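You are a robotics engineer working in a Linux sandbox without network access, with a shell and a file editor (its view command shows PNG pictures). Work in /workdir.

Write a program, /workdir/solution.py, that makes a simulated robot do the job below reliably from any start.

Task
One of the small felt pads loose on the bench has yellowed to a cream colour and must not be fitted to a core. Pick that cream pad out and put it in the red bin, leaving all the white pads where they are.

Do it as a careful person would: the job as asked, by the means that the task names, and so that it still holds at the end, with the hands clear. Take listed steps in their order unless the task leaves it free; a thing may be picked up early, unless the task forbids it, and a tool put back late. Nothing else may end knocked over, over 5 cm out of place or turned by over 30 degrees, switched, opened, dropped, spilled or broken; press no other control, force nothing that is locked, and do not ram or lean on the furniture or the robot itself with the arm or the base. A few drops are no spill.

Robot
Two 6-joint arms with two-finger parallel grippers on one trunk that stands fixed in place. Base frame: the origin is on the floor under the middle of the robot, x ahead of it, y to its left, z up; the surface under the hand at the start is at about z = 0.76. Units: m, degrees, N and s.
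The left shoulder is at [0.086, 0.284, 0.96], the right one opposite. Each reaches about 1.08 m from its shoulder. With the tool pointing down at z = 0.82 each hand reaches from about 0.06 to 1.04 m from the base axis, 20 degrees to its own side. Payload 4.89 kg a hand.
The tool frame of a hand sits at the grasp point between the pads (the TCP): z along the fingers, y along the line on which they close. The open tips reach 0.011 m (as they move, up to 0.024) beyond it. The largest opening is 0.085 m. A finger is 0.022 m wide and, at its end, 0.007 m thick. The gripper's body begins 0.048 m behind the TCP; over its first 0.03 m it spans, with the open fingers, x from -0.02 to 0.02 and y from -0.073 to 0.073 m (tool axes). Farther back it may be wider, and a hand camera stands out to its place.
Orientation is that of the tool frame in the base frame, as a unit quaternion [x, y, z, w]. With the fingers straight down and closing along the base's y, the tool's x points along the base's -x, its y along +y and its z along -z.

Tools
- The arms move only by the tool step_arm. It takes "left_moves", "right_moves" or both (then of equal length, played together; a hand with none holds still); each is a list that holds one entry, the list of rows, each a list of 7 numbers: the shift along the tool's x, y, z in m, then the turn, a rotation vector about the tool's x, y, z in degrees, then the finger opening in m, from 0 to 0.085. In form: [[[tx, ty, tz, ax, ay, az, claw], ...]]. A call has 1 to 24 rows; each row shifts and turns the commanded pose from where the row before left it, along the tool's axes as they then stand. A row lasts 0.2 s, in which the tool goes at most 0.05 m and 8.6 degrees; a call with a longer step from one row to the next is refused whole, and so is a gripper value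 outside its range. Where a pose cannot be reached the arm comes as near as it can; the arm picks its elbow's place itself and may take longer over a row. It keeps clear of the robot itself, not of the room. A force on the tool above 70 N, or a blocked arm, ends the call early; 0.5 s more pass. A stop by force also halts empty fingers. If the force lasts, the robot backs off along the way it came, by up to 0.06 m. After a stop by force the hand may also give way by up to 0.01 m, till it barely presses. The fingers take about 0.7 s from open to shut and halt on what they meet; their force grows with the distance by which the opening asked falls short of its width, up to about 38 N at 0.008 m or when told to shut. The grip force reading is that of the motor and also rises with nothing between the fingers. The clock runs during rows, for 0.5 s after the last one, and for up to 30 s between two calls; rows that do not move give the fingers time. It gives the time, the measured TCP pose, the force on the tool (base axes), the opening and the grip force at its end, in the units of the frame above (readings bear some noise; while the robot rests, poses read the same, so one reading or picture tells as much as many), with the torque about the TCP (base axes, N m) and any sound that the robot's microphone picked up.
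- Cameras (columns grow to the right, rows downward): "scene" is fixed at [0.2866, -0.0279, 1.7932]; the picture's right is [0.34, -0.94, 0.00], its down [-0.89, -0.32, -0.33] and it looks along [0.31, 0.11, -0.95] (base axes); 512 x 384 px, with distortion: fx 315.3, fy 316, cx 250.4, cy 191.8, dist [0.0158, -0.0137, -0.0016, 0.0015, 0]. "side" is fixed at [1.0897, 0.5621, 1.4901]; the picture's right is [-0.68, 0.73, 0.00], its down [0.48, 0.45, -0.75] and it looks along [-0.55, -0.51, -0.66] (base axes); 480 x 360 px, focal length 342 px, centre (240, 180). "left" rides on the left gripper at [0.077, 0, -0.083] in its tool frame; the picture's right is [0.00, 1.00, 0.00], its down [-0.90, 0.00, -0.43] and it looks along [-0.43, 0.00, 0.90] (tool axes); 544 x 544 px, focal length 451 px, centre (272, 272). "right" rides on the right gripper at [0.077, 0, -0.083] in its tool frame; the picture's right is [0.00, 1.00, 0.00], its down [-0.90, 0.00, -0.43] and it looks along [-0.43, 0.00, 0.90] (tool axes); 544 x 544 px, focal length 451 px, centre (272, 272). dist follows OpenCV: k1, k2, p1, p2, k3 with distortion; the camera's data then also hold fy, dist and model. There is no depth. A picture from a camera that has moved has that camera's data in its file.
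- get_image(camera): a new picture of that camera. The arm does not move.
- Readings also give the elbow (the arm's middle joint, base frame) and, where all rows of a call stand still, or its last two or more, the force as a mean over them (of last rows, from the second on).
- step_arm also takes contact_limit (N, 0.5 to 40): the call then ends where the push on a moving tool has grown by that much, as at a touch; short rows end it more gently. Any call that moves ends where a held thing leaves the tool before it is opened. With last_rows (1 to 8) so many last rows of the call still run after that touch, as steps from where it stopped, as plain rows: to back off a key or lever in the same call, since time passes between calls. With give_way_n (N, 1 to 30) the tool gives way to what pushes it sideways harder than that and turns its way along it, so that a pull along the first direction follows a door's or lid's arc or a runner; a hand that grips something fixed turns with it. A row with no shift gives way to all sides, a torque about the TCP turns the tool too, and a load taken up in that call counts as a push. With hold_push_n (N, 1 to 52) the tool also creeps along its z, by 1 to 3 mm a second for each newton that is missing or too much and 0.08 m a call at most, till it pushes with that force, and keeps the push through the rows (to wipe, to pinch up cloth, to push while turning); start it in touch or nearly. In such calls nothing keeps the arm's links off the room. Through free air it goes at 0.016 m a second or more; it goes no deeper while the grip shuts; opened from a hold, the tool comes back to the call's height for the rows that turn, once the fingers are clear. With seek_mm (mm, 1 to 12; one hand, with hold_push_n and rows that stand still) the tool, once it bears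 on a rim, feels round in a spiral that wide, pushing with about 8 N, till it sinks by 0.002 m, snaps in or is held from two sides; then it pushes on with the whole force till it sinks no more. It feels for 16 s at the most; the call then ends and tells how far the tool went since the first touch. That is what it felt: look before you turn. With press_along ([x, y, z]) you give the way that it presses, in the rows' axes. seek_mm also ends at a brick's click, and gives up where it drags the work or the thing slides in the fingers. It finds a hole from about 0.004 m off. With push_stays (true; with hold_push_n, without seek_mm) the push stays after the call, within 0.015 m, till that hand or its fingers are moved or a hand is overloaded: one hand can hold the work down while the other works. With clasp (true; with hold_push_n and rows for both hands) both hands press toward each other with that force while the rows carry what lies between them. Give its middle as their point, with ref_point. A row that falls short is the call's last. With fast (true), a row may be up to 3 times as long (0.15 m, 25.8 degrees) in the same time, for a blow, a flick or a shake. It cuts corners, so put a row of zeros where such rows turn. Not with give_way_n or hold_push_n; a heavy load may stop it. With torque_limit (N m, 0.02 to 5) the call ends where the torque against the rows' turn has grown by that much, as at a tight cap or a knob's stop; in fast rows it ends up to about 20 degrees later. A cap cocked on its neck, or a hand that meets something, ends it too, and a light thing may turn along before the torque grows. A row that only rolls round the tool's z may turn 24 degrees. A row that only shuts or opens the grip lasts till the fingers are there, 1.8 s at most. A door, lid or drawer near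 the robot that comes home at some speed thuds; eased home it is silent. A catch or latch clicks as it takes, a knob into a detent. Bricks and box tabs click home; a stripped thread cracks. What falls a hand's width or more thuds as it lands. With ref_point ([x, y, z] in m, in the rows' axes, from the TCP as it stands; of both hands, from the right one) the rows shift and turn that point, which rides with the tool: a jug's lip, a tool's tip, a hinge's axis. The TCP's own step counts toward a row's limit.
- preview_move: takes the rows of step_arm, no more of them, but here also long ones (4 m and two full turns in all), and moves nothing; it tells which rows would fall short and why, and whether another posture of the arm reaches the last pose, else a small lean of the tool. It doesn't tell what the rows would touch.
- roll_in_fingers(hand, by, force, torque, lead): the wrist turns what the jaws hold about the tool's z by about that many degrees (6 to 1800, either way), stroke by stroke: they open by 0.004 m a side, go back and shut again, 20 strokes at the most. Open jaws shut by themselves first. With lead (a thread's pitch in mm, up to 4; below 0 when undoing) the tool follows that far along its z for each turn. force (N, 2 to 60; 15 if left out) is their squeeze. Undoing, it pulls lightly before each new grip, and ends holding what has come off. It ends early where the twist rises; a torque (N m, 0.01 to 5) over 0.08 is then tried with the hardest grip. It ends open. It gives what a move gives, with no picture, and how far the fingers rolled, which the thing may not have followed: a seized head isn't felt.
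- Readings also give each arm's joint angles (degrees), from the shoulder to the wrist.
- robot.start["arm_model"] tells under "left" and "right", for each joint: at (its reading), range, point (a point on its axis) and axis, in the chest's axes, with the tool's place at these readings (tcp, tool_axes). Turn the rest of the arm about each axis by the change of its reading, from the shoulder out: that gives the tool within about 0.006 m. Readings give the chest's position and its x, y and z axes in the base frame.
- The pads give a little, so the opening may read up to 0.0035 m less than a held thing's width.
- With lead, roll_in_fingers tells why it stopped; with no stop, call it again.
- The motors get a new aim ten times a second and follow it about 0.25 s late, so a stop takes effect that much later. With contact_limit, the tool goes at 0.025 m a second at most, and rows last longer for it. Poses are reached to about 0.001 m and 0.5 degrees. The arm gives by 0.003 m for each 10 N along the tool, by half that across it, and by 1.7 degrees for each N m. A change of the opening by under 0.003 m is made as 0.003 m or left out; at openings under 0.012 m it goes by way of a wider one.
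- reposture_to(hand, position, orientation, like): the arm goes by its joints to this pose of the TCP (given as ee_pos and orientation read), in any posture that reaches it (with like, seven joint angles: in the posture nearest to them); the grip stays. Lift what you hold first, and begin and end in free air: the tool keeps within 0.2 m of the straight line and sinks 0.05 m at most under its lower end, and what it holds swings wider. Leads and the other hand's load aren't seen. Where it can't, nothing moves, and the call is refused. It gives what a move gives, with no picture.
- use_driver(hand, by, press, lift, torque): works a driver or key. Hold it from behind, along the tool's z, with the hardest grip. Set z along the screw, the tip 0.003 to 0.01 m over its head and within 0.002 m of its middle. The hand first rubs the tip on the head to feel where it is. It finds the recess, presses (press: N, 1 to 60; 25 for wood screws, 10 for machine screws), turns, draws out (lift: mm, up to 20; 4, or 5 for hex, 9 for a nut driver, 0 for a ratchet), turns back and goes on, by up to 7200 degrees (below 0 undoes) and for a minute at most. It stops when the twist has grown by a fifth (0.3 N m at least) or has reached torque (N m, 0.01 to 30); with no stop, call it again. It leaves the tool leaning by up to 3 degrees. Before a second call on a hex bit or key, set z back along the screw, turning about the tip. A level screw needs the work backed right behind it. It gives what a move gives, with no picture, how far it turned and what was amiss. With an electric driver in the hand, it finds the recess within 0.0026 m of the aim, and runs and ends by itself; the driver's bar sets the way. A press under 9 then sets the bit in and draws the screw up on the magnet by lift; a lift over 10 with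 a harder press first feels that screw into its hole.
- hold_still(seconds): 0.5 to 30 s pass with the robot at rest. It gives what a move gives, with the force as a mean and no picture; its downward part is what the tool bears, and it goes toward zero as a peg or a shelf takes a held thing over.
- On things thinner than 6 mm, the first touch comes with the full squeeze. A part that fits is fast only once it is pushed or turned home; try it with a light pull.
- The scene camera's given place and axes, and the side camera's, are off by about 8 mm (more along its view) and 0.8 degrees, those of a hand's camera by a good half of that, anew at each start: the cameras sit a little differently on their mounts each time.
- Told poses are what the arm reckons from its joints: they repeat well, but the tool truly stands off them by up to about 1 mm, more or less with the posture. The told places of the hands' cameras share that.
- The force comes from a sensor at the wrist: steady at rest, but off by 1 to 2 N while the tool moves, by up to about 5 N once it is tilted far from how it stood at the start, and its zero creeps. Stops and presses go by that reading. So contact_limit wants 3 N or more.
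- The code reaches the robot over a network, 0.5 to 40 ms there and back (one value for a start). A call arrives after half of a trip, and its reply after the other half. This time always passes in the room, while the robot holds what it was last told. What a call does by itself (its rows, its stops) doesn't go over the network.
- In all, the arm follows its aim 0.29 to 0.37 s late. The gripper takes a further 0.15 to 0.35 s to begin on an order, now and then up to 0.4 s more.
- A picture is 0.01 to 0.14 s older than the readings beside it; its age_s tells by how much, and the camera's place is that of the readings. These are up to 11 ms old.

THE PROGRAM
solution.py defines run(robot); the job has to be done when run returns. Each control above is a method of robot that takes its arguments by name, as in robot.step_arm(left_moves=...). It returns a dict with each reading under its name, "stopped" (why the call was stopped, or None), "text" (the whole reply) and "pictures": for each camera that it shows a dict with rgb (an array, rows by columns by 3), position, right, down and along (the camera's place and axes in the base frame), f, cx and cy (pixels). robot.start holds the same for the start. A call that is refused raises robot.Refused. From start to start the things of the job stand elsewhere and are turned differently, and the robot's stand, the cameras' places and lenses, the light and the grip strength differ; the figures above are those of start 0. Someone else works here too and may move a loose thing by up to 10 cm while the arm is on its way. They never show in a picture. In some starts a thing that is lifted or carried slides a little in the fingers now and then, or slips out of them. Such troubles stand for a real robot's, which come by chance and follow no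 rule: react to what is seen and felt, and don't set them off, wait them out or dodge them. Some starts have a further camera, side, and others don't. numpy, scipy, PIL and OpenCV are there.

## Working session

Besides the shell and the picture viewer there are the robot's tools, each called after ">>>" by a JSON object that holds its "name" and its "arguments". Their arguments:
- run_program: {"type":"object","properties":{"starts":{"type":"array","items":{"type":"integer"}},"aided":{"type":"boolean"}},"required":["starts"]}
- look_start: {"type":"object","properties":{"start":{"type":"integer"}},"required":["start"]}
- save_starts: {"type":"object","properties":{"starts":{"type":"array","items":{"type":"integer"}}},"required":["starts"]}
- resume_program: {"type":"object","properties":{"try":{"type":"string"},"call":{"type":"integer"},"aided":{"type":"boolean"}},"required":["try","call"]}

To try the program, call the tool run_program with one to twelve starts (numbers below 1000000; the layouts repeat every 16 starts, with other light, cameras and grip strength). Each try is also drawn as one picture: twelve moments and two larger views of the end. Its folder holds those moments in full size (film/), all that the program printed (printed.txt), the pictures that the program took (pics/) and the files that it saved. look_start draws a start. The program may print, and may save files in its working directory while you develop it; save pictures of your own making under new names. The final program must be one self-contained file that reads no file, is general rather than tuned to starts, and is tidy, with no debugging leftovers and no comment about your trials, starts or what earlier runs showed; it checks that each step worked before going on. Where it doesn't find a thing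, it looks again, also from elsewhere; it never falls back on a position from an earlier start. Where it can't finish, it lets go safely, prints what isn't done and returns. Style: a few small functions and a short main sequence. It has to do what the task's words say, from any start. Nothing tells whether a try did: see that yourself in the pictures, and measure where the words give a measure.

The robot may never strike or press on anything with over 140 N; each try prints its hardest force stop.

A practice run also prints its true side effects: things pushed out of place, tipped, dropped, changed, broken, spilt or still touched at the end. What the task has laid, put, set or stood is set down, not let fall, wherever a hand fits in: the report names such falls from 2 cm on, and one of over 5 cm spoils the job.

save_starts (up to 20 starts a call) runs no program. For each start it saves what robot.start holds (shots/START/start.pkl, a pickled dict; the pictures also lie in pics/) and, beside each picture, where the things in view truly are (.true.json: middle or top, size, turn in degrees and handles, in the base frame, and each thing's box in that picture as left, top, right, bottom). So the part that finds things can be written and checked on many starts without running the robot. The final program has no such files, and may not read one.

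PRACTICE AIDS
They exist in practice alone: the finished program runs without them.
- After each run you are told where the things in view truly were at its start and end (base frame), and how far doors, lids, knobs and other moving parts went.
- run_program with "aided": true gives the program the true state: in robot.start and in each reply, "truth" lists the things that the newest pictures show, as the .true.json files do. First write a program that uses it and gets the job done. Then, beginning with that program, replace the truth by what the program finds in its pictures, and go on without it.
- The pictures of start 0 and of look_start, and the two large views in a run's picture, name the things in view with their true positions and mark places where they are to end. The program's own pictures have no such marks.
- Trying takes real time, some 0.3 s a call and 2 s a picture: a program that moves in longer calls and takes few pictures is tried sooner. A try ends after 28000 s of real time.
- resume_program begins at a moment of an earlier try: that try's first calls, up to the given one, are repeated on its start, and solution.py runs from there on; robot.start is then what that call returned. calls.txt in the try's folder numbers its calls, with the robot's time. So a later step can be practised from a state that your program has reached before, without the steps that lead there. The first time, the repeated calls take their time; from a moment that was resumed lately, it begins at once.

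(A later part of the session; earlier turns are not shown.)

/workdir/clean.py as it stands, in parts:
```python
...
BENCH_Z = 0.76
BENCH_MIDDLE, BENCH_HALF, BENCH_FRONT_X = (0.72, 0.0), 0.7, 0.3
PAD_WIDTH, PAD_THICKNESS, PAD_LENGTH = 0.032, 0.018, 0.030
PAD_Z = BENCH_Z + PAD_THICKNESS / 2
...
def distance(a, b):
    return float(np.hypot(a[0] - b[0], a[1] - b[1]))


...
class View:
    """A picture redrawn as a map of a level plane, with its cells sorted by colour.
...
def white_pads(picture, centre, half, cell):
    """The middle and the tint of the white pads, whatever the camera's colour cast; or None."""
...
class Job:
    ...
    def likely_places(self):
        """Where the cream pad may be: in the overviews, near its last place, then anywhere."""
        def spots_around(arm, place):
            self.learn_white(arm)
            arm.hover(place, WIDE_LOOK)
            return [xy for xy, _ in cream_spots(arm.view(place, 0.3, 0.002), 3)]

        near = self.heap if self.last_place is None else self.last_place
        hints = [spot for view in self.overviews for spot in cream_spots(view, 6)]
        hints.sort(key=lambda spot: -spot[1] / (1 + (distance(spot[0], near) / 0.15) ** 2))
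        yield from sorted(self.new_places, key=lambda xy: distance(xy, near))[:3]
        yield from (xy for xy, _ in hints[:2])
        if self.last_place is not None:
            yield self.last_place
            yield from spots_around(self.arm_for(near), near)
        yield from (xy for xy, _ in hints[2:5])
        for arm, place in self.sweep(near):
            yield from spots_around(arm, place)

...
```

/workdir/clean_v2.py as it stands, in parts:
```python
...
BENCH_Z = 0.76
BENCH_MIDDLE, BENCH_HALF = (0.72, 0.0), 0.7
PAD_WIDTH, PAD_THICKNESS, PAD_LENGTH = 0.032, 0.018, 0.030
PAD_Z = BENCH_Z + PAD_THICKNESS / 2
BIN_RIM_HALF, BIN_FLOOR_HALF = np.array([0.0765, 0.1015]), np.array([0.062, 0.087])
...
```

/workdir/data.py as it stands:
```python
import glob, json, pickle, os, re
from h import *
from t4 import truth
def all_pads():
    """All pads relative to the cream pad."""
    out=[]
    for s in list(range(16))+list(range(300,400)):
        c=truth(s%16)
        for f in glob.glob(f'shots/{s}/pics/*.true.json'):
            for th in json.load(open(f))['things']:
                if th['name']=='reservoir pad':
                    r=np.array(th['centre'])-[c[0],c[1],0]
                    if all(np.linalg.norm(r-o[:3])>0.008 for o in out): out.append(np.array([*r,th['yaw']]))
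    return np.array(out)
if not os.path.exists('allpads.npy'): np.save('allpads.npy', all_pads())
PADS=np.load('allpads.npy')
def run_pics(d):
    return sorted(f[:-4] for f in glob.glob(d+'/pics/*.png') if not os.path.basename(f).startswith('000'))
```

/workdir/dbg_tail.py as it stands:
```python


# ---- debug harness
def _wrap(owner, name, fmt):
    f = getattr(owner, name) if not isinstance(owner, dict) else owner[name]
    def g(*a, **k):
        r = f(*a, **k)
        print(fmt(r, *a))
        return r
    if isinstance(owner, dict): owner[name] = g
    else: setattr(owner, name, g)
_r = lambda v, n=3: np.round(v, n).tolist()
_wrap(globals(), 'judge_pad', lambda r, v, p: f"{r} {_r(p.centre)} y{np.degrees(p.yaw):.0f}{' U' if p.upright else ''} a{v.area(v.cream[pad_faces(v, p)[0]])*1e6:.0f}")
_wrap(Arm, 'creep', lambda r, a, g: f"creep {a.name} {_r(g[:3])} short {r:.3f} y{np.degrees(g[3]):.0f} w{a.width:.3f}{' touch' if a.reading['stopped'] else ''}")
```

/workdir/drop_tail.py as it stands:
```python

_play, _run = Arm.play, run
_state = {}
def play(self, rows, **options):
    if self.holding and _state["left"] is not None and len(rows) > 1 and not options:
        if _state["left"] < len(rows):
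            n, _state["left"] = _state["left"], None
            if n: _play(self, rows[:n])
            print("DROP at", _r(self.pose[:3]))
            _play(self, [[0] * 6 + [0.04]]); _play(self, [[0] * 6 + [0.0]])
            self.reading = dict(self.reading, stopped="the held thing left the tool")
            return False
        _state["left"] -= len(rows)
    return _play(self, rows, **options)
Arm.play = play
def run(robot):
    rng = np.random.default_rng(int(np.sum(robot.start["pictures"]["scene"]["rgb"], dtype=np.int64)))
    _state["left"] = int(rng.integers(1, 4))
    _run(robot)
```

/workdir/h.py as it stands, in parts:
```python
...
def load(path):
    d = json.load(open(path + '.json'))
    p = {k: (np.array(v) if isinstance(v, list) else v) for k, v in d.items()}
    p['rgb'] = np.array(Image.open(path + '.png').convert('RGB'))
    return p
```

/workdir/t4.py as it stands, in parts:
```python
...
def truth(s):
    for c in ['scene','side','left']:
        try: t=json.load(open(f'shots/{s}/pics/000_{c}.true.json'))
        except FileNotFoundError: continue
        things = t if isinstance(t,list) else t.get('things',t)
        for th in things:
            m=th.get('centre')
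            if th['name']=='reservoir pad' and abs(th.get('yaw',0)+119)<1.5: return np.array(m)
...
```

```bash
cd /workdir && python - <<'E'
s=open('clean.py').read()
s=s.replace('''BENCH_MIDDLE, BENCH_HALF, BENCH_FRONT_X = (0.72, 0.0), 0.7, 0.3
''','''BENCH_MIDDLE, BENCH_HALF = (0.72, 0.0), 0.7
NEAREST_X = 0.3                 # the hands keep this far ahead of the trunk
''').replace('BENCH_FRONT_X','NEAREST_X')
open('clean.py','w').write(s)
E
cat clean.py dbg_tail.py drop_tail.py > solution.py
cat > t15.py <<'E'
from t13 import *
def one(s):
    t=truth(s%16); p=load(glob.glob(f'shots/{s}/pics/*left.png')[0][:-4])
    r=S.white_pads(p,t[:2]+[-0.13,-0.09],0.3,0.0015)
    if not r: return None
    v=S.View(p,t[:2]+[-0.13,-0.09],0.3,0.0015,r[1]); lv=np.percentile(v.level[v.lit],75)
    g=np.float32(p['rgb']); d=g-cv2.medianBlur(p['rgb'],5); noise=np.median(abs(d[...,0]-d[...,2]))+np.mean(abs(d[100:400,100:400,1]))
    gray=cv2.GaussianBlur(g.mean(2),(0,0),0.7); sharp=np.percentile(np.hypot(*np.gradient(gray)),99.7)/lv
    c=S.View(p,t[:2],0.01,0.001,r[1]); tint=np.median((c.tint-r[1]).reshape(-1,2),axis=0)
    return s,r[1][1]-r[1][0],r[1].mean(),lv,noise,sharp,tint.mean(),tint[1]-tint[0],np.median(c.peak)
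if __name__=='__main__':
    ss=sorted(int(d.split('/')[1]) for d in glob.glob('shots/*'))
    with Pool(2) as P: A=np.array([r for r in P.map(one,ss) if r])
    print(len(A))
    for i,n in enumerate(['green','yellow','level','noise','sharp','creamy','creamg','creampeak'],1):
        o=A[np.argsort(A[:,i])]
        print(n,'lo',[(int(r[0]),round(r[i],3)) for r in o[:4]],'med',round(np.median(A[:,i]),3),'hi',[(int(r[0]),round(r[i],3)) for r in o[-4:]])
E
python t15.py | sed 's/np.float64//g'
```

```text
143
green lo [(379, (-0.128)), (361, (-0.119)), (325, (-0.096)), (421, (-0.089))] med -0.03 hi [(329, (0.037)), (13, (0.043)), (303, (0.045)), (375, (0.066))]
yellow lo [(303, (-0.14)), (359, (-0.095)), (392, (-0.095)), (13, (-0.093))] med 0.0 hi [(325, (0.077)), (379, (0.079)), (315, (0.088)), (361, (0.113))]
level lo [(420, (157.856)), (348, (167.683)), (330, (168.563)), (328, (169.222))] med 203.484 hi [(117, (251.204)), (367, (255.076)), (102, (255.117)), (398, (255.201))]
noise lo [(6, (0.976)), (356, (1.016)), (313, (1.084)), (357, (1.094))] med 3.068 hi [(382, (6.043)), (322, (6.389)), (324, (6.433)), (373, (7.995))]
sharp lo [(113, (0.22)), (356, (0.222)), (429, (0.223)), (389, (0.224))] med 0.295 hi [(416, (0.362)), (106, (0.363)), (344, (0.367)), (328, (0.376))]
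creamy lo [(398, (-0.022)), (324, (-0.015)), (373, (-0.004)), (325, (-0.002))] med 0.067 hi [(387, (0.083)), (339, (0.083)), (3, (0.084)), (427, (0.089))]
creamg lo [(102, (-0.027)), (105, (-0.002)), (427, (0.0)), (329, (0.0))] med 0.009 hi [(9, (0.068)), (325, (0.092)), (373, (0.129)), (324, (0.158))]
creampeak lo [(373, (38.181)), (324, (45.552)), (356, (80.16)), (331, (84.295))] med 206.254 hi [(398, (255.367)), (342, (255.44)), (102, (255.73)), (390, (255.928))]
```

>>> {"name": "run_program", "arguments": {"starts": [379,361,359,420,373,102,375,117]}}

```text
start 379: the program ran to its end; ended at 93 s after 50 calls; force stops 0; side effects: none; picture: runs/018_start379/film.png
truly, at the start (base frame, m): reservoir pad middle [0.962, 0.196, 0.769], turned -119.0 degrees; reject bin middle [0.677, -0.215, 0.802], turned 122.0 degrees; reservoir pad middle [0.79, 0.19, 0.769], turned -90.0 degrees
truly, at the end (base frame, m): reservoir pad middle [0.68, -0.223, 0.772], turned 119.0 degrees; reject bin middle [0.677, -0.215, 0.802], turned 122.0 degrees; bench scale tare button middle [0.674, -0.535, 0.779], slid to -0.0 (shut 0.0, open 0.002)
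truly, parts that move: bench scale tare button slides from 0 (shut) to 2 (open) mm: -0 at the start, -0 to -0 on the way, -0 at the end
cream [0.966, 0.193, 0.769] y61 a982
cream [0.966, 0.201, 0.769] y61 a985
creep left [0.959, 0.197, 0.79] short 0.000 y61 w0.050
DROP at [0.959, 0.197, 0.894]
Setback: the held thing left the tool
other [0.36, -0.41, 0.775] y192 U a0
cream [0.97, 0.19, 0.769] y60 a982
cream [0.97, 0.198, 0.769] y61 a984
creep left [0.963, 0.195, 0.79] short 0.000 y61 w0.050
creep left [0.679, -0.222, 0.788] short 0.003 y-61 w0.015 touch
The cream pad is in the red bin.

start 361: the program ran to its end; ended at 117 s after 68 calls; force stops 0; side effects: none; picture: runs/018_start361/film.png
truly, at the start (base frame, m): reservoir pad middle [0.912, 0.246, 0.769], turned -119.0 degrees; reject bin middle [0.882, -0.181, 0.802], turned 175.0 degrees; reservoir pad middle [0.74, 0.02, 0.769], turned -90.0 degrees; reservoir pad middle [0.74, 0.24, 0.769], turned -90.0 degrees; reservoir pad middle [0.75, 0.29, 0.775], turned -90.0 degrees; reservoir pad middle [0.752, 0.182, 0.769], turned 35.0 degrees; reservoir pad middle [0.8, 0.03, 0.769], turned 70.0 degrees; reservoir pad middle [0.76, 0.08, 0.769], turned -90.0 degrees
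truly, at the end (base frame, m): reservoir pad middle [0.879, -0.175, 0.772], turned -178.0 degrees; reject bin middle [0.882, -0.181, 0.802], turned 175.0 degrees; bench scale tare button middle [0.624, -0.485, 0.779], slid to -0.0 (shut 0.0, open 0.002); batch card middle [0.66, -0.63, 0.761], turned -86.0 degrees
truly, parts that move: bench scale tare button slides from 0 (shut) to 2 (open) mm: -0 at the start, -0 to -0 on the way, -0 at the end
cream [0.911, 0.248, 0.769] y60 a855
cream [0.909, 0.245, 0.769] y59 a835
creep left [0.912, 0.245, 0.786] short -0.001 y59 w0.050
DROP at [0.912, 0.245, 0.84]
Setback: the held thing left the tool
cream [0.911, 0.247, 0.769] y60 a860
cream [0.91, 0.244, 0.769] y57 a843
creep left [0.912, 0.244, 0.786] short -0.001 y57 w0.050
creep left [0.562, 0.263, 0.785] short 0.000 y-17 w0.014 touch
cream [0.555, 0.262, 0.769] y-17 a887
cream [0.561, 0.268, 0.769] y-20 a868
creep right [0.562, 0.261, 0.786] short 0.001 y-20 w0.050
creep right [0.878, -0.175, 0.788] short 0.002 y2 w0.014 touch
The cream pad is in the red bin.

start 359: the program ran to its end; ended at 125 s after 68 calls; force stops 0; side effects: none; picture: runs/018_start359/film.png
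truly, at the start (base frame, m): reservoir pad middle [0.912, 0.246, 0.769], turned -119.0 degrees; reject bin middle [0.831, -0.134, 0.802], turned -82.0 degrees; reservoir pad middle [0.75, 0.29, 0.775], turned -90.0 degrees; reservoir pad middle [0.74, 0.24, 0.769], turned -90.0 degrees; bench scale middle [0.71, -0.43, 0.769], turned -90.0 degrees; reservoir pad middle [0.752, 0.182, 0.769], turned 35.0 degrees; wick sleeve middle [0.797, 0.405, 0.773], turned -102.0 degrees; reservoir pad middle [0.788, 0.217, 0.769], turned 100.0 degrees; wick sleeve middle [0.793, 0.398, 0.769], turned -87.0 degrees; bench scale tare button middle [0.624, -0.485, 0.779], slid to -0.0 (shut 0.0, open 0.002); reservoir pad middle [0.812, 0.276, 0.769], turned -46.0 degrees; wick sleeve middle [0.798, 0.41, 0.773], turned -104.0 degrees; wick sleeve middle [0.794, 0.402, 0.768], turned -84.0 degrees; wick sleeve middle [0.801, 0.419, 0.77], turned -105.0 degrees; reservoir pad middle [0.829, 0.305, 0.769], turned -30.0 degrees; wick sleeve middle [0.797, 0.426, 0.766], turned -14.0 degrees
truly, at the end (base frame, m): reservoir pad middle [0.833, -0.135, 0.772], turned 124.0 degrees; reject bin middle [0.831, -0.134, 0.802], turned -82.0 degrees; bench scale tare button middle [0.624, -0.485, 0.779], slid to -0.0 (shut 0.0, open 0.002); batch card middle [0.66, -0.63, 0.761], turned -86.0 degrees
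truly, parts that move: bench scale tare button slides from 0 (shut) to 2 (open) mm: -0 at the start, -0 to -0 on the way, -0 at the end
cream [0.914, 0.248, 0.769] y59 a854
cream [0.911, 0.248, 0.769] y57 a862
creep left [0.913, 0.245, 0.786] short -0.001 y57 w0.050
DROP at [0.913, 0.246, 0.868]
Setback: the held thing left the tool
cream [0.914, 0.247, 0.769] y54 a866
cream [0.912, 0.247, 0.769] y56 a863
creep left [0.913, 0.245, 0.786] short -0.001 y56 w0.050
creep left [0.53, 0.0, 0.785] short 0.003 y-42 w0.015 touch
cream [0.538, -0.006, 0.769] y139 a851
cream [0.531, -0.008, 0.769] y136 a872
creep right [0.534, -0.003, 0.786] short 0.000 y-44 w0.050
creep right [0.835, -0.136, 0.788] short 0.005 y-55 w0.015 touch
The cream pad is in the red bin.

start 420: the program ran to its end; ended at 79 s after 45 calls; force stops 0; side effects: none; picture: runs/018_start420/film.png
truly, at the start (base frame, m): reservoir pad middle [0.912, 0.197, 0.769], turned -119.0 degrees; reject bin middle [0.663, -0.18, 0.802], turned -171.0 degrees; reservoir pad middle [0.74, -0.03, 0.769], turned -90.0 degrees; reservoir pad middle [0.76, 0.03, 0.769], turned -90.0 degrees; reservoir pad middle [0.8, -0.02, 0.769], turned 70.0 degrees; reservoir pad middle [0.75, 0.08, 0.769], turned -90.0 degrees
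truly, at the end (base frame, m): reservoir pad middle [0.667, -0.185, 0.772], turned 166.0 degrees; reject bin middle [0.663, -0.18, 0.802], turned -171.0 degrees; bench scale tare button middle [0.624, -0.535, 0.779], slid to -0.0 (shut 0.0, open 0.002); batch card middle [0.66, -0.68, 0.761], turned -86.0 degrees; bench scale middle [0.71, -0.48, 0.769], turned -90.0 degrees
truly, parts that move: bench scale tare button slides from 0 (shut) to 2 (open) mm: -0 at the start, -0 to -0 on the way, -0 at the end
cream [0.919, 0.198, 0.769] y63 a916
cream [0.914, 0.205, 0.769] y60 a923
creep left [0.912, 0.198, 0.786] short -0.000 y60 w0.050
DROP at [0.912, 0.199, 0.84]
Setback: the held thing left the tool
cream [0.919, 0.197, 0.769] y61 a919
cream [0.914, 0.204, 0.769] y59 a923
creep left [0.912, 0.197, 0.786] short -0.000 y59 w0.050
creep left [0.67, -0.179, 0.788] short 0.008 y-14 w0.014 touch
The cream pad is in the red bin.

start 373: the program ran to its end; ended at 77 s after 45 calls; force stops 0; side effects: none; picture: runs/018_start373/film.png
truly, at the start (base frame, m): reservoir pad middle [0.912, 0.246, 0.769], turned -119.0 degrees; reject bin middle [0.627, -0.162, 0.802], turned 147.0 degrees; wick sleeve middle [0.797, 0.405, 0.773], turned -102.0 degrees; wick sleeve middle [0.798, 0.41, 0.773], turned -104.0 degrees; wick sleeve middle [0.795, 0.413, 0.769], turned -86.0 degrees; wick sleeve middle [0.79, 0.494, 0.776], turned 18.0 degrees; wick sleeve middle [0.793, 0.398, 0.769], turned -87.0 degrees; wick sleeve middle [0.791, 0.429, 0.767], turned -20.0 degrees; wick sleeve middle [0.801, 0.419, 0.77], turned -105.0 degrees; wick sleeve middle [0.791, 0.451, 0.767], turned 117.0 degrees; wick sleeve middle [0.797, 0.426, 0.766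], turned -14.0 degrees; wick sleeve middle [0.79, 0.5, 0.773], turned -154.0 degrees; wick sleeve middle [0.783, 0.501, 0.771], turned -151.0 degrees; wick sleeve middle [0.794, 0.446, 0.765], turned -50.0 degrees; wick sleeve middle [0.797, 0.442, 0.765], turned -50.0 degrees; wick sleeve middle [0.791, 0.463, 0.765], turned -59.0 degrees
truly, at the end (base frame, m): reservoir pad middle [0.629, -0.158, 0.772], turned 151.0 degrees; reject bin middle [0.627, -0.162, 0.802], turned 147.0 degrees; bench scale tare button middle [0.624, -0.485, 0.779], slid to -0.0 (shut 0.0, open 0.002); batch card middle [0.66, -0.63, 0.761], turned -86.0 degrees
truly, parts that move: bench scale tare button slides from 0 (shut) to 2 (open) mm: -0 at the start, -0 to -0 on the way, -0 at the end
cream [0.914, 0.251, 0.769] y60 a948
cream [0.909, 0.25, 0.769] y60 a969
creep left [0.912, 0.247, 0.786] short 0.001 y60 w0.050
DROP at [0.912, 0.246, 0.84]
Setback: the held thing left the tool
cream [0.913, 0.249, 0.769] y60 a940
cream [0.908, 0.249, 0.769] y59 a953
creep left [0.911, 0.245, 0.786] short 0.000 y59 w0.050
creep left [0.633, -0.155, 0.788] short 0.008 y-30 w0.014 touch
The cream pad is in the red bin.

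start 102: the program ran to its end; ended at 80 s after 45 calls; force stops 0; side effects: none; picture: runs/018_start102/film.png
truly, at the start (base frame, m): reservoir pad middle [0.912, 0.247, 0.769], turned -119.0 degrees; reject bin middle [0.626, -0.146, 0.802], turned 130.0 degrees; reservoir pad middle [0.75, 0.29, 0.775], turned -90.0 degrees; wick sleeve middle [0.797, 0.406, 0.773], turned -102.0 degrees; wick sleeve middle [0.798, 0.411, 0.773], turned -104.0 degrees; wick sleeve middle [0.793, 0.398, 0.769], turned -87.0 degrees; wick sleeve middle [0.801, 0.42, 0.77], turned -105.0 degrees; wick sleeve middle [0.797, 0.426, 0.766], turned -14.0 degrees; reservoir pad middle [0.74, 0.24, 0.769], turned -90.0 degrees; wick sleeve middle [0.811, 0.414, 0.768], turned -56.0 degrees; wick sleeve middle [0.808, 0.427, 0.768], turned -23.0 degrees; wick sleeve middle [0.802, 0.427, 0.765], turned -15.0 degrees; wick sleeve middle [0.794, 0.446, 0.765], turned -50.0 degrees; wick sleeve middle [0.797, 0.442, 0.765], turned -50.0 degrees; wick sleeve middle [0.79, 0.494, 0.776], turned 18.0 degrees; wick sleeve middle [0.801, 0.439, 0.765], turned -50.0 degrees
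truly, at the end (base frame, m): reservoir pad middle [0.625, -0.147, 0.772], turned 136.0 degrees; reject bin middle [0.626, -0.146, 0.802], turned 130.0 degrees; bench scale tare button middle [0.624, -0.485, 0.779], slid to -0.0 (shut 0.0, open 0.002); batch card middle [0.66, -0.63, 0.761], turned -86.0 degrees
truly, parts that move: bench scale tare button slides from 0 (shut) to 2 (open) mm: -0 at the start, -0 to -0 on the way, -0 at the end
cream [0.914, 0.243, 0.769] y62 a885
cream [0.916, 0.249, 0.769] y60 a197
creep left [0.911, 0.247, 0.786] short 0.001 y60 w0.050
DROP at [0.912, 0.247, 0.841]
Setback: the held thing left the tool
cream [0.914, 0.243, 0.769] y61 a887
cream [0.917, 0.248, 0.769] y59 a880
creep left [0.912, 0.247, 0.786] short -0.000 y59 w0.050
creep left [0.627, -0.148, 0.788] short 0.001 y-45 w0.016 touch
The cream pad is in the red bin.

start 375: the program ran to its end; ended at 78 s after 45 calls; force stops 0; side effects: none; picture: runs/018_start375/film.png
truly, at the start (base frame, m): reservoir pad middle [0.912, 0.247, 0.769], turned -119.0 degrees; reject bin middle [0.831, -0.134, 0.802], turned -82.0 degrees; reservoir pad middle [0.75, 0.29, 0.775], turned -90.0 degrees; reservoir pad middle [0.74, 0.24, 0.769], turned -90.0 degrees; reservoir pad middle [0.74, 0.02, 0.769], turned -90.0 degrees; reservoir pad middle [0.752, 0.182, 0.769], turned 35.0 degrees; reservoir pad middle [0.75, 0.13, 0.769], turned -90.0 degrees; reservoir pad middle [0.788, 0.217, 0.769], turned 100.0 degrees
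truly, at the end (base frame, m): reservoir pad middle [0.818, -0.113, 0.772], turned 97.0 degrees; reject bin middle [0.831, -0.134, 0.802], turned -82.0 degrees; bench scale tare button middle [0.624, -0.485, 0.779], slid to -0.0 (shut 0.0, open 0.002); batch card middle [0.66, -0.63, 0.761], turned -86.0 degrees
truly, parts that move: bench scale tare button slides from 0 (shut) to 2 (open) mm: -0 at the start, -0 to -0 on the way, -0 at the end
cream [0.911, 0.246, 0.769] y62 a994
cream [0.914, 0.246, 0.769] y60 a1012
creep left [0.912, 0.248, 0.786] short 0.001 y60 w0.051
DROP at [0.912, 0.249, 0.84]
Setback: the held thing left the tool
cream [0.91, 0.245, 0.769] y57 a1004
cream [0.913, 0.246, 0.769] y58 a1003
creep left [0.911, 0.247, 0.786] short 0.002 y58 w0.051
creep left [0.82, -0.112, 0.791] short 0.006 y-81 w0.015 touch
The cream pad is in the red bin.

start 117: the program ran to its end; ended at 80 s after 45 calls; force stops 0; side effects: none; picture: runs/018_start117/film.png
truly, at the start (base frame, m): reservoir pad middle [0.912, 0.246, 0.769], turned -119.0 degrees; reject bin middle [0.627, -0.162, 0.802], turned 147.0 degrees; reservoir pad middle [0.75, 0.29, 0.775], turned -90.0 degrees; reservoir pad middle [0.74, 0.24, 0.769], turned -90.0 degrees; reservoir pad middle [0.752, 0.182, 0.769], turned 35.0 degrees; reservoir pad middle [0.788, 0.217, 0.769], turned 100.0 degrees; reservoir pad middle [0.812, 0.276, 0.769], turned -46.0 degrees; reservoir pad middle [0.75, 0.13, 0.769], turned -90.0 degrees; reservoir pad middle [0.829, 0.305, 0.769], turned -30.0 degrees; reservoir pad middle [0.805, 0.168, 0.769], turned 60.0 degrees; wick sleeve middle [0.797, 0.405, 0.773], turned -102.0 degrees; reservoir pad middle [0.835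, 0.208, 0.769], turned 20.0 degrees; reservoir pad middle [0.832, 0.342, 0.769], turned 5.0 degrees; wick sleeve middle [0.798, 0.41, 0.773], turned -104.0 degrees; reservoir pad middle [0.852, 0.266, 0.769], turned -18.0 degrees; wick sleeve middle [0.801, 0.419, 0.77], turned -105.0 degrees
truly, at the end (base frame, m): reservoir pad middle [0.634, -0.159, 0.772], turned 150.0 degrees; reject bin middle [0.627, -0.162, 0.802], turned 147.0 degrees; bench scale tare button middle [0.624, -0.485, 0.779], slid to -0.0 (shut 0.0, open 0.002); batch card middle [0.66, -0.63, 0.761], turned -86.0 degrees
truly, parts that move: bench scale tare button slides from 0 (shut) to 2 (open) mm: -0 at the start, -0 to -0 on the way, -0 at the end
cream [0.915, 0.25, 0.769] y61 a800
cream [0.911, 0.25, 0.769] y61 a529
creep left [0.913, 0.247, 0.786] short 0.001 y61 w0.050
DROP at [0.913, 0.246, 0.868]
Setback: the held thing left the tool
cream [0.916, 0.249, 0.769] y60 a409
cream [0.912, 0.25, 0.769] y60 a791
creep left [0.913, 0.246, 0.786] short 0.001 y60 w0.050
creep left [0.633, -0.16, 0.788] short 0.001 y-30 w0.014 touch
The cream pad is in the red bin.
```

```bash
cd /workdir && python - <<'E'
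s=open('clean.py').read()
def rep(a,b):
    global s
    assert s.count(a)==1,a
    s=s.replace(a,b)
rep('''        yield from sorted(self.new_places, key=lambda xy: distance(xy, near))[:3]
''','''        yield from sorted((xy for xy in self.new_places if distance(xy, near) < 0.3),
                          key=lambda xy: distance(xy, near))
''')
open('clean.py','w').write(s)
E
python -m pyflakes clean.py 2>&1 | head; awk 'length>110' clean.py; sed -n 1,42p clean.py; sed -n 575,860p clean.py
```

```text
python3.13: No module named pyflakes
"""Pick the cream felt pad from among the white ones and set it down in the red bin.

A pose is the array [x, y, z, yaw, lean_x, lean_y]: the TCP, the tool's turn about the
vertical, and how far the fingers lean toward the base's x and y (angles in radians).
"""
from collections import namedtuple
from itertools import product

import cv2
import numpy as np
from scipy import ndimage
from scipy.spatial.transform import Rotation

BENCH_Z = 0.76
BENCH_MIDDLE, BENCH_HALF = (0.72, 0.0), 0.7
NEAREST_X = 0.3                 # the hands keep this far ahead of the trunk
PAD_WIDTH, PAD_THICKNESS, PAD_LENGTH = 0.032, 0.018, 0.030
PAD_Z = BENCH_Z + PAD_THICKNESS / 2
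BIN_RIM_HALF, BIN_FLOOR_HALF = np.array([0.0765, 0.1015]), np.array([0.062, 0.087])
BIN_RIM_Z, BIN_FLOOR_Z = BENCH_Z + 0.085, BENCH_Z + 0.003

FULL_OPENING, RELEASE_OPENING = 0.085, 0.044
HELD_WIDTHS = (0.004, 0.025)    # one felt pad, squashed by the grip
TIP_REACH, TIP_HALF_WIDTH, TIP_THICKNESS = 0.024, 0.011, 0.007
CAMERA_IN_TOOL = (0.077, 0, -0.083)
WRIST_TO_TCP, WRIST_LINK, WRIST_OFFSET = 0.242, 0.1, 0.133
MAX_STRETCH = 0.803             # shoulder to wrist, with the elbow still a little bent
TRAVEL_Z = BENCH_Z + 0.135      # a carried pad clears the bin's rim
WIDE_LOOK, CARRYING_LOOK = 0.24, 0.18    # from the TCP to the place looked at
CLOSE_LOOK, SHADED_LOOK = 0.135, 0.06
BRIGHT, CLIPPED = 232, 249      # picture values from which tints fade, and are lost
CASTS = [(0, 0), (0.05, -0.05), (-0.05, 0.05), (0.1, 0.1), (-0.1, -0.1)]    # guesses at white's tint
TOUCH_N = 4
ATTEMPTS = 10

Pad = namedtuple("Pad", "centre yaw upright")    # yaw: the direction of its width
Bin = namedtuple("Bin", "xy yaw")                # yaw: the direction of its short sides
Sighting = namedtuple("Sighting", "pad verdict view yaw")    # yaw: that of the hand


class Setback(Exception):
    """A step did not work out; the job goes on from a fresh look."""
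    """The steps of the job, and what has been seen so far."""

    def __init__(self, robot):
        self.robot = robot
        self.arms = [Arm(robot, "left"), Arm(robot, "right")]
        self.bin = None
        self.heap = np.array(BENCH_MIDDLE)    # the middle of the loose pads
        self.overviews = []                   # the bench in the fixed cameras
        self.first_overviews = []
        self.new_places = []                  # where pads have appeared since those
        self.last_place = None                # where the cream pad was last seen or held
        self.lifted = False
        self.overhang = 0.0                   # how far the held pad hangs below the finger tips
        self.blocked = []                     # closing directions that have run into something

    def carrier(self):
        return next((arm for arm in self.arms if arm.holding), None)

    def arm_for(self, xy):
        """Of the arms that reach xy at ease, the one nearer the bin; the other gets out of its way."""
        easy = [arm for arm in self.arms if arm.aim([*xy[:2], PAD_Z], 0.02, max_lean=8) is not None]
        goal = self.bin.xy if easy and self.bin else xy
        chosen = min(easy or self.arms, key=lambda arm: distance(arm.shoulder, goal))
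        for arm in self.arms:
            if arm is not chosen:
                arm.park()
        return chosen

    def sweep(self, near):
        """Look over the bench with the hand cameras, nearest places first."""
        places = lattice([0.48, 0.68, 0.88], [-0.5, -0.25, 0, 0.25, 0.5])
        for place in sorted(places, key=lambda xy: distance(xy, near)):
            yield self.arm_for(place), place

    def survey(self):
        """With both arms out of the way, find the pads and the bin in the fixed cameras."""
        for arm in self.arms:
            arm.park()
        cameras = sorted(set(self.robot.start["pictures"]) - {"left", "right"})
        self.overviews, heaps, bins = [], [], []
        for picture in (take_picture(self.robot, camera) for camera in cameras):
            heap, white = white_pads(picture, BENCH_MIDDLE, BENCH_HALF, 0.0025) or (None, CASTS[0])
            self.overviews.append(View(picture, BENCH_MIDDLE, BENCH_HALF, 0.0025, white))
            heaps += [] if heap is None else [heap]
            bins.append(fit_bin(View(picture, BENCH_MIDDLE, BENCH_HALF, 0.004, white, BIN_RIM_Z)))
        self.first_overviews = self.first_overviews or self.overviews
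        self.new_places = sum(map(newcomers, self.overviews, self.first_overviews), [])
        self.heap = heaps[0] if heaps else self.heap
        self.bin = next(filter(None, bins), None) or self.search_bin()

    def search_bin(self):
        for arm, place in self.sweep(self.bin.xy if self.bin else BENCH_MIDDLE):
            arm.hover(place, WIDE_LOOK)
            found = fit_bin(arm.view(place, 0.35, 0.003, BIN_RIM_Z))
            if found:
                return found
        raise Setback("no red bin is to be seen")

    def learn_white(self, arm):
        """Measure the tint of the white pads in a hand's camera."""
        if arm.knows_white:
            return
        for place in self.heap + [[0, 0], [0, -0.1], [0, 0.1], [-0.1, 0], [0.1, 0]]:
            arm.hover(place, WIDE_LOOK)
            pads = white_pads(arm.picture(), place, 0.3, 0.0015)
            if pads:
                arm.white, arm.knows_white = pads[1], True
                return
        raise Setback("too few white pads are in view to judge colours by")

    def sight(self, arm, xy, yaw, back=CLOSE_LOOK, search=False):
        """Look closely at the pad at xy, or with search at the likeliest one around it."""
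        xy = xy[:2]
        pose = plan_look(arm, xy, yaw, back, self.bin)
        arm.travel(pose)
        if pose[2] < arm.pose[2] - 0.02 and bin_clearance(self.bin, pose, FULL_OPENING) > 0.01:
            arm.creep(pose)
        picture = arm.picture()
        if search:
            xy = likeliest_pad(View(picture, xy, 0.07, 0.001, arm.white), xy)
        view = View(picture, xy, 0.065, 0.0007, arm.white)
        pad = fit_pad(view, xy)
        return Sighting(pad, judge_pad(view, pad), view, yaw)

    def identify(self, arm, xy):
        """Sight the likeliest pad around xy; if it glares, put it in the hand's shadow."""
        sighting = self.sight(arm, xy, arm.heading(xy), search=True)
        for twist in np.radians([0, -35, 35]):
            if sighting.verdict == "glaring":
                sighting = self.sight(arm, sighting.pad.centre, arm.heading(xy) + twist, SHADED_LOOK)
        return sighting

    def likely_places(self):
        """Where the cream pad may be: in the overviews, near its last place, then anywhere."""
        def spots_around(arm, place):
            self.learn_white(arm)
            arm.hover(place, WIDE_LOOK)
            return [xy for xy, _ in cream_spots(arm.view(place, 0.3, 0.002), 3)]

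        near = self.heap if self.last_place is None else self.last_place
        hints = [spot for view in self.overviews for spot in cream_spots(view, 6)]
        hints.sort(key=lambda spot: -spot[1] / (1 + (distance(spot[0], near) / 0.15) ** 2))
        yield from sorted((xy for xy in self.new_places if distance(xy, near) < 0.3),
                          key=lambda xy: distance(xy, near))
        yield from (xy for xy, _ in hints[:2])
        if self.last_place is not None:
            yield self.last_place
            yield from spots_around(self.arm_for(near), near)
        yield from (xy for xy, _ in hints[2:5])
        for arm, place in self.sweep(near):
            yield from spots_around(arm, place)

    def is_accessible(self, xy):
        in_reach = any(arm.aim([*xy[:2], PAD_Z], 0.02, max_lean=30) is not None for arm in self.arms)
        return in_reach and xy[0] > NEAREST_X and not is_over(self.bin, xy)

    def is_cream(self, sighting):
        """By its colour or, where that is hidden, as the one that has been lifted and put elsewhere."""
        is_new = self.lifted and any(distance(sighting.pad.centre, xy) < 0.04 for xy in self.new_places)
        return sighting.verdict == "cream" or (is_new and sighting.verdict != "other")

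    def find_pad(self):
        """The arm that has the cream pad in close view, and its sighting."""
        tried = []
        for xy in filter(self.is_accessible, self.likely_places()):
            if any(distance(xy, other) < 0.025 for other in tried):
                continue
            tried.append(xy)
            arm = self.arm_for(xy)
            self.learn_white(arm)
            sighting = self.identify(arm, xy)
            if self.is_cream(sighting):
                self.last_place = sighting.pad.centre
                return arm, sighting
        raise Setback("no cream pad is to be seen")

    def sight_again(self, arm, earlier, yaw):
        sighting = self.sight(arm, earlier.pad.centre, yaw)
        if sighting.verdict == "other" or distance(sighting.pad.centre, earlier.pad.centre) > 0.018:
            raise Setback("the cream pad is no longer seen where it was")
        return sighting

    def pick(self, arm, first):
        """Grip and lift the pad, having seen it from two sides to cancel the camera's error."""
        yaw = plan_grasp(arm, first, self.bin, self.blocked)[0][3]
        if abs(yaw - first.yaw) < np.radians(50):
            first = self.sight_again(arm, first, yaw - np.copysign(np.radians(60), yaw - first.yaw))
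        second = self.sight_again(arm, first, yaw)
        grasp, opening = plan_grasp(arm, second, self.bin, self.blocked)
        error = camera_error(first, second)
        if np.linalg.norm(error) > 0.011:
            raise Setback("two looks at the cream pad disagree")
        grasp = shifted(grasp, -error)
        if abs(grasp[3] - yaw) > np.radians(20):
            arm.travel(grasp)
        arm.set_fingers(opening)
        arm.move(shifted(grasp, -0.05 * tool_axis(grasp)))
        self.overhang = arm.creep(grasp)
        if self.overhang > 0.004:
            self.blocked.append(grasp[3])
            if len(self.blocked) < 3 or self.overhang > 0.018:
                raise Setback("the fingers met something on their way down")
            arm.move(shifted(arm.pose, [0, 0, 0.002]))    # hemmed in: take it by its top
        arm.set_fingers(0)
        if not arm.holding:
            arm.set_fingers(opening)
            raise Setback("the fingers did not close on one pad")
        self.lifted, self.blocked = True, []
        arm.rise()

    def look_into_bin(self, arm):
        """Find the bin anew from straight above it; gives that view."""
        height = CARRYING_LOOK
        for _ in range(4):
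            arm.hover(self.bin.xy, height)
            view = arm.view(self.bin.xy, 0.25, 0.002, BIN_RIM_Z)
            found, expected = fit_bin(view), self.bin
            self.bin = found or expected
            if found and distance(found.xy, expected.xy) < 0.035:
                return view
            height = CARRYING_LOOK if found else 0.29
        raise Setback("the bin is not where it was")

    def lay_down(self, arm, pose):
        """Lower the pad till it touches down, let go and lift the hand clear."""
        arm.travel(pose)
        arm.move(shifted(pose, [0, 0, TRAVEL_Z - pose[2] - 0.015]))
        short = arm.creep(pose)
        if not arm.holding:
            raise Setback("the pad slipped out of the fingers")
        if short > 0.018 + self.overhang:
            raise Setback("the hand met something on its way down")
        self.last_place = arm.pose[:2]
        arm.set_fingers(RELEASE_OPENING)
        arm.rise()
        arm.set_fingers(FULL_OPENING)

    def release_pose(self, arm):
        """Where an arm lets go in the bin; None if that is better left to the other arm."""
        if arm is not min(self.arms, key=lambda other: distance(other.shoulder, self.bin.xy)):
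            return plan_release(arm, self.bin, max_lean=10, least_room=0.007)
        pose = plan_release(arm, self.bin, max_lean=26, least_room=-np.inf)
        if pose is None:
            raise Setback("the bin stands out of reach")
        return pose

    def put_in_bin(self, arm):
        """Lay the held pad in the bin; False if this arm cannot get into it."""
        if self.release_pose(arm) is None:
            return False
        self.look_into_bin(arm)
        pose = self.release_pose(arm)
        if pose is not None:
            self.lay_down(arm, pose)
        return pose is not None

    def put_on_bench(self, arm):
        """Lay the held pad on a bare part of the bench that both arms reach."""
        wishes = (free_place(view, self.heap, self.arms, needed)
                  for needed in (0.09, 0.06, 0.04) for view in self.overviews)
        for wish in (xy for xy in wishes if xy is not None):
            arm.hover(wish, CARRYING_LOOK)
            place = free_place(arm.view(wish, 0.12, 0.002), wish, self.arms, 0.04)
            if place is not None:
                return self.lay_down(arm, lowered_to(arm.aim([*place, BENCH_Z]), RELEASE_OPENING,
                                                     BENCH_Z + 0.001))
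        raise Setback("the bench has no bare place for the pad")

    def pad_is_in_bin(self, arm):
        self.learn_white(arm)
        view = self.look_into_bin(arm)
        floor = view.covered(bin_corners(self.bin, BIN_RIM_HALF - 0.005, BIN_RIM_Z))
        return bool(view.blobs(view.pale & floor & (view.level > 80), 80e-6, 1200e-6))

    def attempt(self):
        """Take the job as far as it goes from how things stand; tell whether it is done."""
        self.survey()
        arm = self.carrier()
        if arm is None:
            lost_near_bin = self.last_place is not None and distance(self.last_place, self.bin.xy) < 0.2
            if lost_near_bin and self.pad_is_in_bin(self.arm_for(self.bin.xy)):
                return True
            arm, sighting = self.find_pad()
            self.pick(arm, sighting)
        if self.put_in_bin(arm):
            return self.pad_is_in_bin(arm)
        self.put_on_bench(arm)
        return False

    def recover(self):
        """Lift the hands clear, note where a carried pad was, and open empty fingers."""
        for arm in self.arms:
            if arm.opening == 0:
                self.last_place = arm.pose[:2]
                arm.set_fingers(0)
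            arm.rise()
            if not arm.holding and arm.width < FULL_OPENING - 0.003:
                arm.set_fingers(FULL_OPENING)

    def finish(self):
        """Lay down whatever is still held and draw both hands back."""
        if self.carrier():
            self.put_on_bench(self.carrier())
        for arm in self.arms:
            arm.park()


def run(robot):
    job = Job(robot)

    def tried(step):
        try:
            return step()
        except (Setback, robot.Refused) as setback:
            print(f"Setback: {setback}")
            if step != job.recover:
                tried(job.recover)
            return False

    done = any(tried(job.attempt) for _ in range(ATTEMPTS))
    tried(job.finish)
    print("The cream pad is in the red bin." if done else "Not done: the cream pad is not in the red bin.")
```

```bash
cd /workdir && python - <<'E'
s=open('clean.py').read()
def rep(a,b):
    global s
    assert s.count(a)==1,a
    s=s.replace(a,b)
rep('''        if short > 0.018 + self.overhang:
''','''        if short > 0.018 + self.overhang:
            self.overhang = min(self.overhang + 0.008, 0.02)    # the pad may have slid down
''')
rep('''        self.overhang = 0.0                   # how far the held pad hangs below the finger tips
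''','''        self.overhang = 0.0                   # how far the held pad may hang below the finger tips
''')
open('clean.py','w').write(s)
E
cat > noside_tail.py <<'E'

_run = run
def run(robot):
    robot.start["pictures"].pop("side", None)
    print("cams", sorted(robot.start["pictures"]))
    _run(robot)
E
cat clean.py dbg_tail.py noside_tail.py > solution.py && python -c "import solution"
```

```text
(no output)
```

>>> {"name": "run_program", "arguments": {"starts": [312,398,367,426]}}

```text
start 312: the program ran to its end; ended at 69 s after 33 calls; force stops 0; side effects: none; picture: runs/019_start312/film.png
truly, at the start (base frame, m): reservoir pad middle [0.912, 0.196, 0.769], turned -119.0 degrees; reject bin middle [0.569, -0.171, 0.802], turned 147.0 degrees; reservoir pad middle [0.75, 0.24, 0.775], turned -90.0 degrees; reservoir pad middle [0.74, 0.19, 0.769], turned -90.0 degrees; reservoir pad middle [0.752, 0.132, 0.769], turned 35.0 degrees; wick sleeve middle [0.797, 0.355, 0.773], turned -102.0 degrees; wick sleeve middle [0.798, 0.36, 0.773], turned -104.0 degrees; reservoir pad middle [0.788, 0.167, 0.769], turned 100.0 degrees; reservoir pad middle [0.812, 0.226, 0.769], turned -46.0 degrees; wick sleeve middle [0.811, 0.364, 0.768], turned -56.0 degrees; reservoir pad middle [0.829, 0.255, 0.769], turned -30.0 degrees; reservoir pad middle [0.75, 0.08, 0.769], turned -90.0 degrees; wick sleeve middle [0.812, 0.354, 0.765], turned -45.0 degrees; wick sleeve middle [0.808, 0.377, 0.768], turned -23.0 degrees; reservoir pad middle [0.832, 0.292, 0.769], turned 5.0 degrees; wick sleeve middle [0.806, 0.399, 0.768], turned -31.0 degrees
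truly, at the end (base frame, m): reservoir pad middle [0.566, -0.175, 0.772], turned 146.0 degrees; reject bin middle [0.569, -0.171, 0.802], turned 147.0 degrees; bench scale tare button middle [0.624, -0.535, 0.779], slid to -0.0 (shut 0.0, open 0.002); batch card middle [0.66, -0.68, 0.761], turned -86.0 degrees; bench scale middle [0.71, -0.48, 0.769], turned -90.0 degrees
truly, parts that move: bench scale tare button slides from 0 (shut) to 2 (open) mm: -0 at the start, -0 to -0 on the way, -0 at the end
cams ['left', 'right', 'scene']
other [0.634, -0.448, 0.809] y-76 a0
cream [0.914, 0.19, 0.769] y62 a932
cream [0.92, 0.196, 0.769] y60 a917
creep left [0.913, 0.197, 0.786] short 0.001 y60 w0.051
creep left [0.572, -0.174, 0.788] short 0.008 y-34 w0.015 touch
The cream pad is in the red bin.

start 398: the program ran to its end; ended at 56 s after 30 calls; force stops 0; side effects: none; picture: runs/019_start398/film.png
truly, at the start (base frame, m): reservoir pad middle [0.862, 0.196, 0.769], turned -119.0 degrees; reject bin middle [0.621, -0.152, 0.802], turned 94.0 degrees; reservoir pad middle [0.69, -0.03, 0.769], turned -90.0 degrees; reservoir pad middle [0.75, -0.02, 0.769], turned 70.0 degrees; reservoir pad middle [0.7, 0.24, 0.775], turned -90.0 degrees; bench scale middle [0.66, -0.48, 0.769], turned -90.0 degrees; reservoir pad middle [0.69, 0.19, 0.769], turned -90.0 degrees; reservoir pad middle [0.71, 0.03, 0.769], turned -90.0 degrees; reservoir pad middle [0.863, -0.051, 0.769], turned 153.0 degrees; reservoir pad middle [0.702, 0.132, 0.769], turned 35.0 degrees; reservoir pad middle [0.738, 0.167, 0.769], turned 100.0 degrees; reservoir pad middle [0.785, 0.02, 0.769], turned 10.0 degrees; wick sleeve middle [0.747, 0.355, 0.773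], turned -102.0 degrees; reservoir pad middle [0.762, 0.226, 0.769], turned -46.0 degrees; wick sleeve middle [0.748, 0.36, 0.773], turned -104.0 degrees; lid middle [0.89, -0.48, 0.819], turned -90.0 degrees
truly, at the end (base frame, m): reservoir pad middle [0.622, -0.152, 0.772], turned 120.0 degrees; reject bin middle [0.621, -0.152, 0.802], turned 94.0 degrees; bench scale tare button middle [0.574, -0.535, 0.779], slid to -0.0 (shut 0.0, open 0.002); batch card middle [0.61, -0.68, 0.761], turned -86.0 degrees; bench scale middle [0.66, -0.48, 0.769], turned -90.0 degrees; wick sleeve middle [0.732, 0.505, 0.777], turned 48.0 degrees
truly, parts that move: bench scale tare button slides from 0 (shut) to 2 (open) mm: -0 at the start, -0 to -0 on the way, -0 at the end
cams ['left', 'right', 'scene']
glaring [0.861, 0.192, 0.769] y60 a130
creep left [0.861, 0.192, 0.829] short 0.000 y-15 w0.085
cream [0.862, 0.193, 0.769] y61 a770
cream [0.867, 0.194, 0.769] y61 a222
creep left [0.864, 0.196, 0.786] short 0.000 y61 w0.050
creep left [0.623, -0.153, 0.788] short 0.004 y-60 w0.014 touch
The cream pad is in the red bin.

start 367: the program ran to its end; ended at 150 s after 79 calls; force stops 0; side effects: none; picture: runs/019_start367/film.png
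truly, at the start (base frame, m): reservoir pad middle [0.962, 0.246, 0.769], turned -119.0 degrees; reject bin middle [0.954, -0.164, 0.802], turned -87.0 degrees; reservoir pad middle [0.79, 0.24, 0.769], turned -90.0 degrees; reservoir pad middle [0.8, 0.29, 0.775], turned -90.0 degrees; reservoir pad middle [0.802, 0.182, 0.769], turned 35.0 degrees; reservoir pad middle [0.8, 0.13, 0.769], turned -90.0 degrees; reservoir pad middle [0.838, 0.217, 0.769], turned 100.0 degrees; reservoir pad middle [0.81, 0.08, 0.769], turned -90.0 degrees
truly, at the end (base frame, m): reservoir pad middle [0.95, -0.159, 0.772], turned -89.0 degrees; reject bin middle [0.954, -0.164, 0.802], turned -87.0 degrees; bench scale tare button middle [0.674, -0.485, 0.779], slid to -0.0 (shut 0.0, open 0.002); batch card middle [0.71, -0.63, 0.761], turned -86.0 degrees
truly, parts that move: bench scale tare button slides from 0 (shut) to 2 (open) mm: -0 at the start, -0 to -0 on the way, -0 at the end
cams ['left', 'right', 'scene']
glaring [0.974, 0.249, 0.769] y60 a41
creep left [0.967, 0.25, 0.829] short 0.001 y-10 w0.085
glaring [0.973, 0.249, 0.769] y62 a133
creep left [0.966, 0.25, 0.829] short -0.001 y-45 w0.085
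glaring [0.973, 0.244, 0.769] y59 a39
creep left [0.966, 0.245, 0.829] short 0.001 y25 w0.085
glaring [0.969, 0.254, 0.769] y62 a118
glaring [0.973, 0.25, 0.769] y61 a69
creep left [0.967, 0.251, 0.829] short -0.001 y-12 w0.085
cream [0.973, 0.249, 0.769] y63 a295
glaring [0.963, 0.256, 0.769] y60 a85
creep left [0.963, 0.246, 0.787] short 0.001 y-30 w0.052
creep left [0.602, 0.233, 0.785] short 0.002 y-19 w0.016 touch
cream [0.598, 0.235, 0.769] y69 a663
cream [0.599, 0.237, 0.769] y71 a166
cream [0.597, 0.234, 0.769] y71 a194
creep right [0.601, 0.234, 0.786] short 0.001 y71 w0.050
creep right [0.949, -0.16, 0.79] short 0.001 y91 w0.015 touch
The cream pad is in the red bin.

start 426: the program ran to its end; ended at 98 s after 51 calls; force stops 0; side effects: none; picture: runs/019_start426/film.png
truly, at the start (base frame, m): reservoir pad middle [0.962, 0.196, 0.769], turned -119.0 degrees; reject bin middle [0.959, -0.222, 0.802], turned -142.0 degrees; bench scale tare button middle [0.674, -0.535, 0.779], slid to -0.0 (shut 0.0, open 0.002); bench scale middle [0.76, -0.48, 0.769], turned -90.0 degrees
truly, at the end (base frame, m): reservoir pad middle [0.954, -0.231, 0.772], turned 42.0 degrees; reject bin middle [0.959, -0.222, 0.802], turned -142.0 degrees; bench scale tare button middle [0.674, -0.535, 0.779], slid to -0.0 (shut 0.0, open 0.002)
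truly, parts that move: bench scale tare button slides from 0 (shut) to 2 (open) mm: -0 at the start, -0 to -0 on the way, -0 at the end
cams ['left', 'right', 'scene']
cream [0.958, 0.196, 0.769] y61 a941
cream [0.961, 0.192, 0.769] y61 a945
creep left [0.96, 0.197, 0.79] short -0.000 y61 w0.050
creep left [0.638, 0.202, 0.785] short 0.007 y-21 w0.016 touch
cream [0.642, 0.204, 0.769] y70 a837
cream [0.64, 0.202, 0.769] y159 a818
cream [0.641, 0.204, 0.769] y-24 a841
creep right [0.638, 0.204, 0.786] short 0.001 y156 w0.050
creep right [0.951, -0.232, 0.789] short 0.001 y42 w0.016 touch
The cream pad is in the red bin.
```

```bash
cd /workdir && cp clean.py solution.py && python - <<'E'
import ast,re
src=open('solution.py').read(); t=ast.parse(src)
names=[n.name for n in ast.walk(t) if isinstance(n,(ast.FunctionDef,ast.ClassDef))]+[x.id for n in t.body if isinstance(n,ast.Assign) for tt in n.targets for x in ast.walk(tt) if isinstance(x,ast.Name)]
print('unused:',[n for n in names if len(re.findall(r'\b'+n+r'\b',src))<2])
print(len(src.splitlines()), [l for l in src.splitlines() if re.search(r'open\(|truth|imwrite|start \d|pickle',l)])
E
```

```text
unused: []
857 []
```

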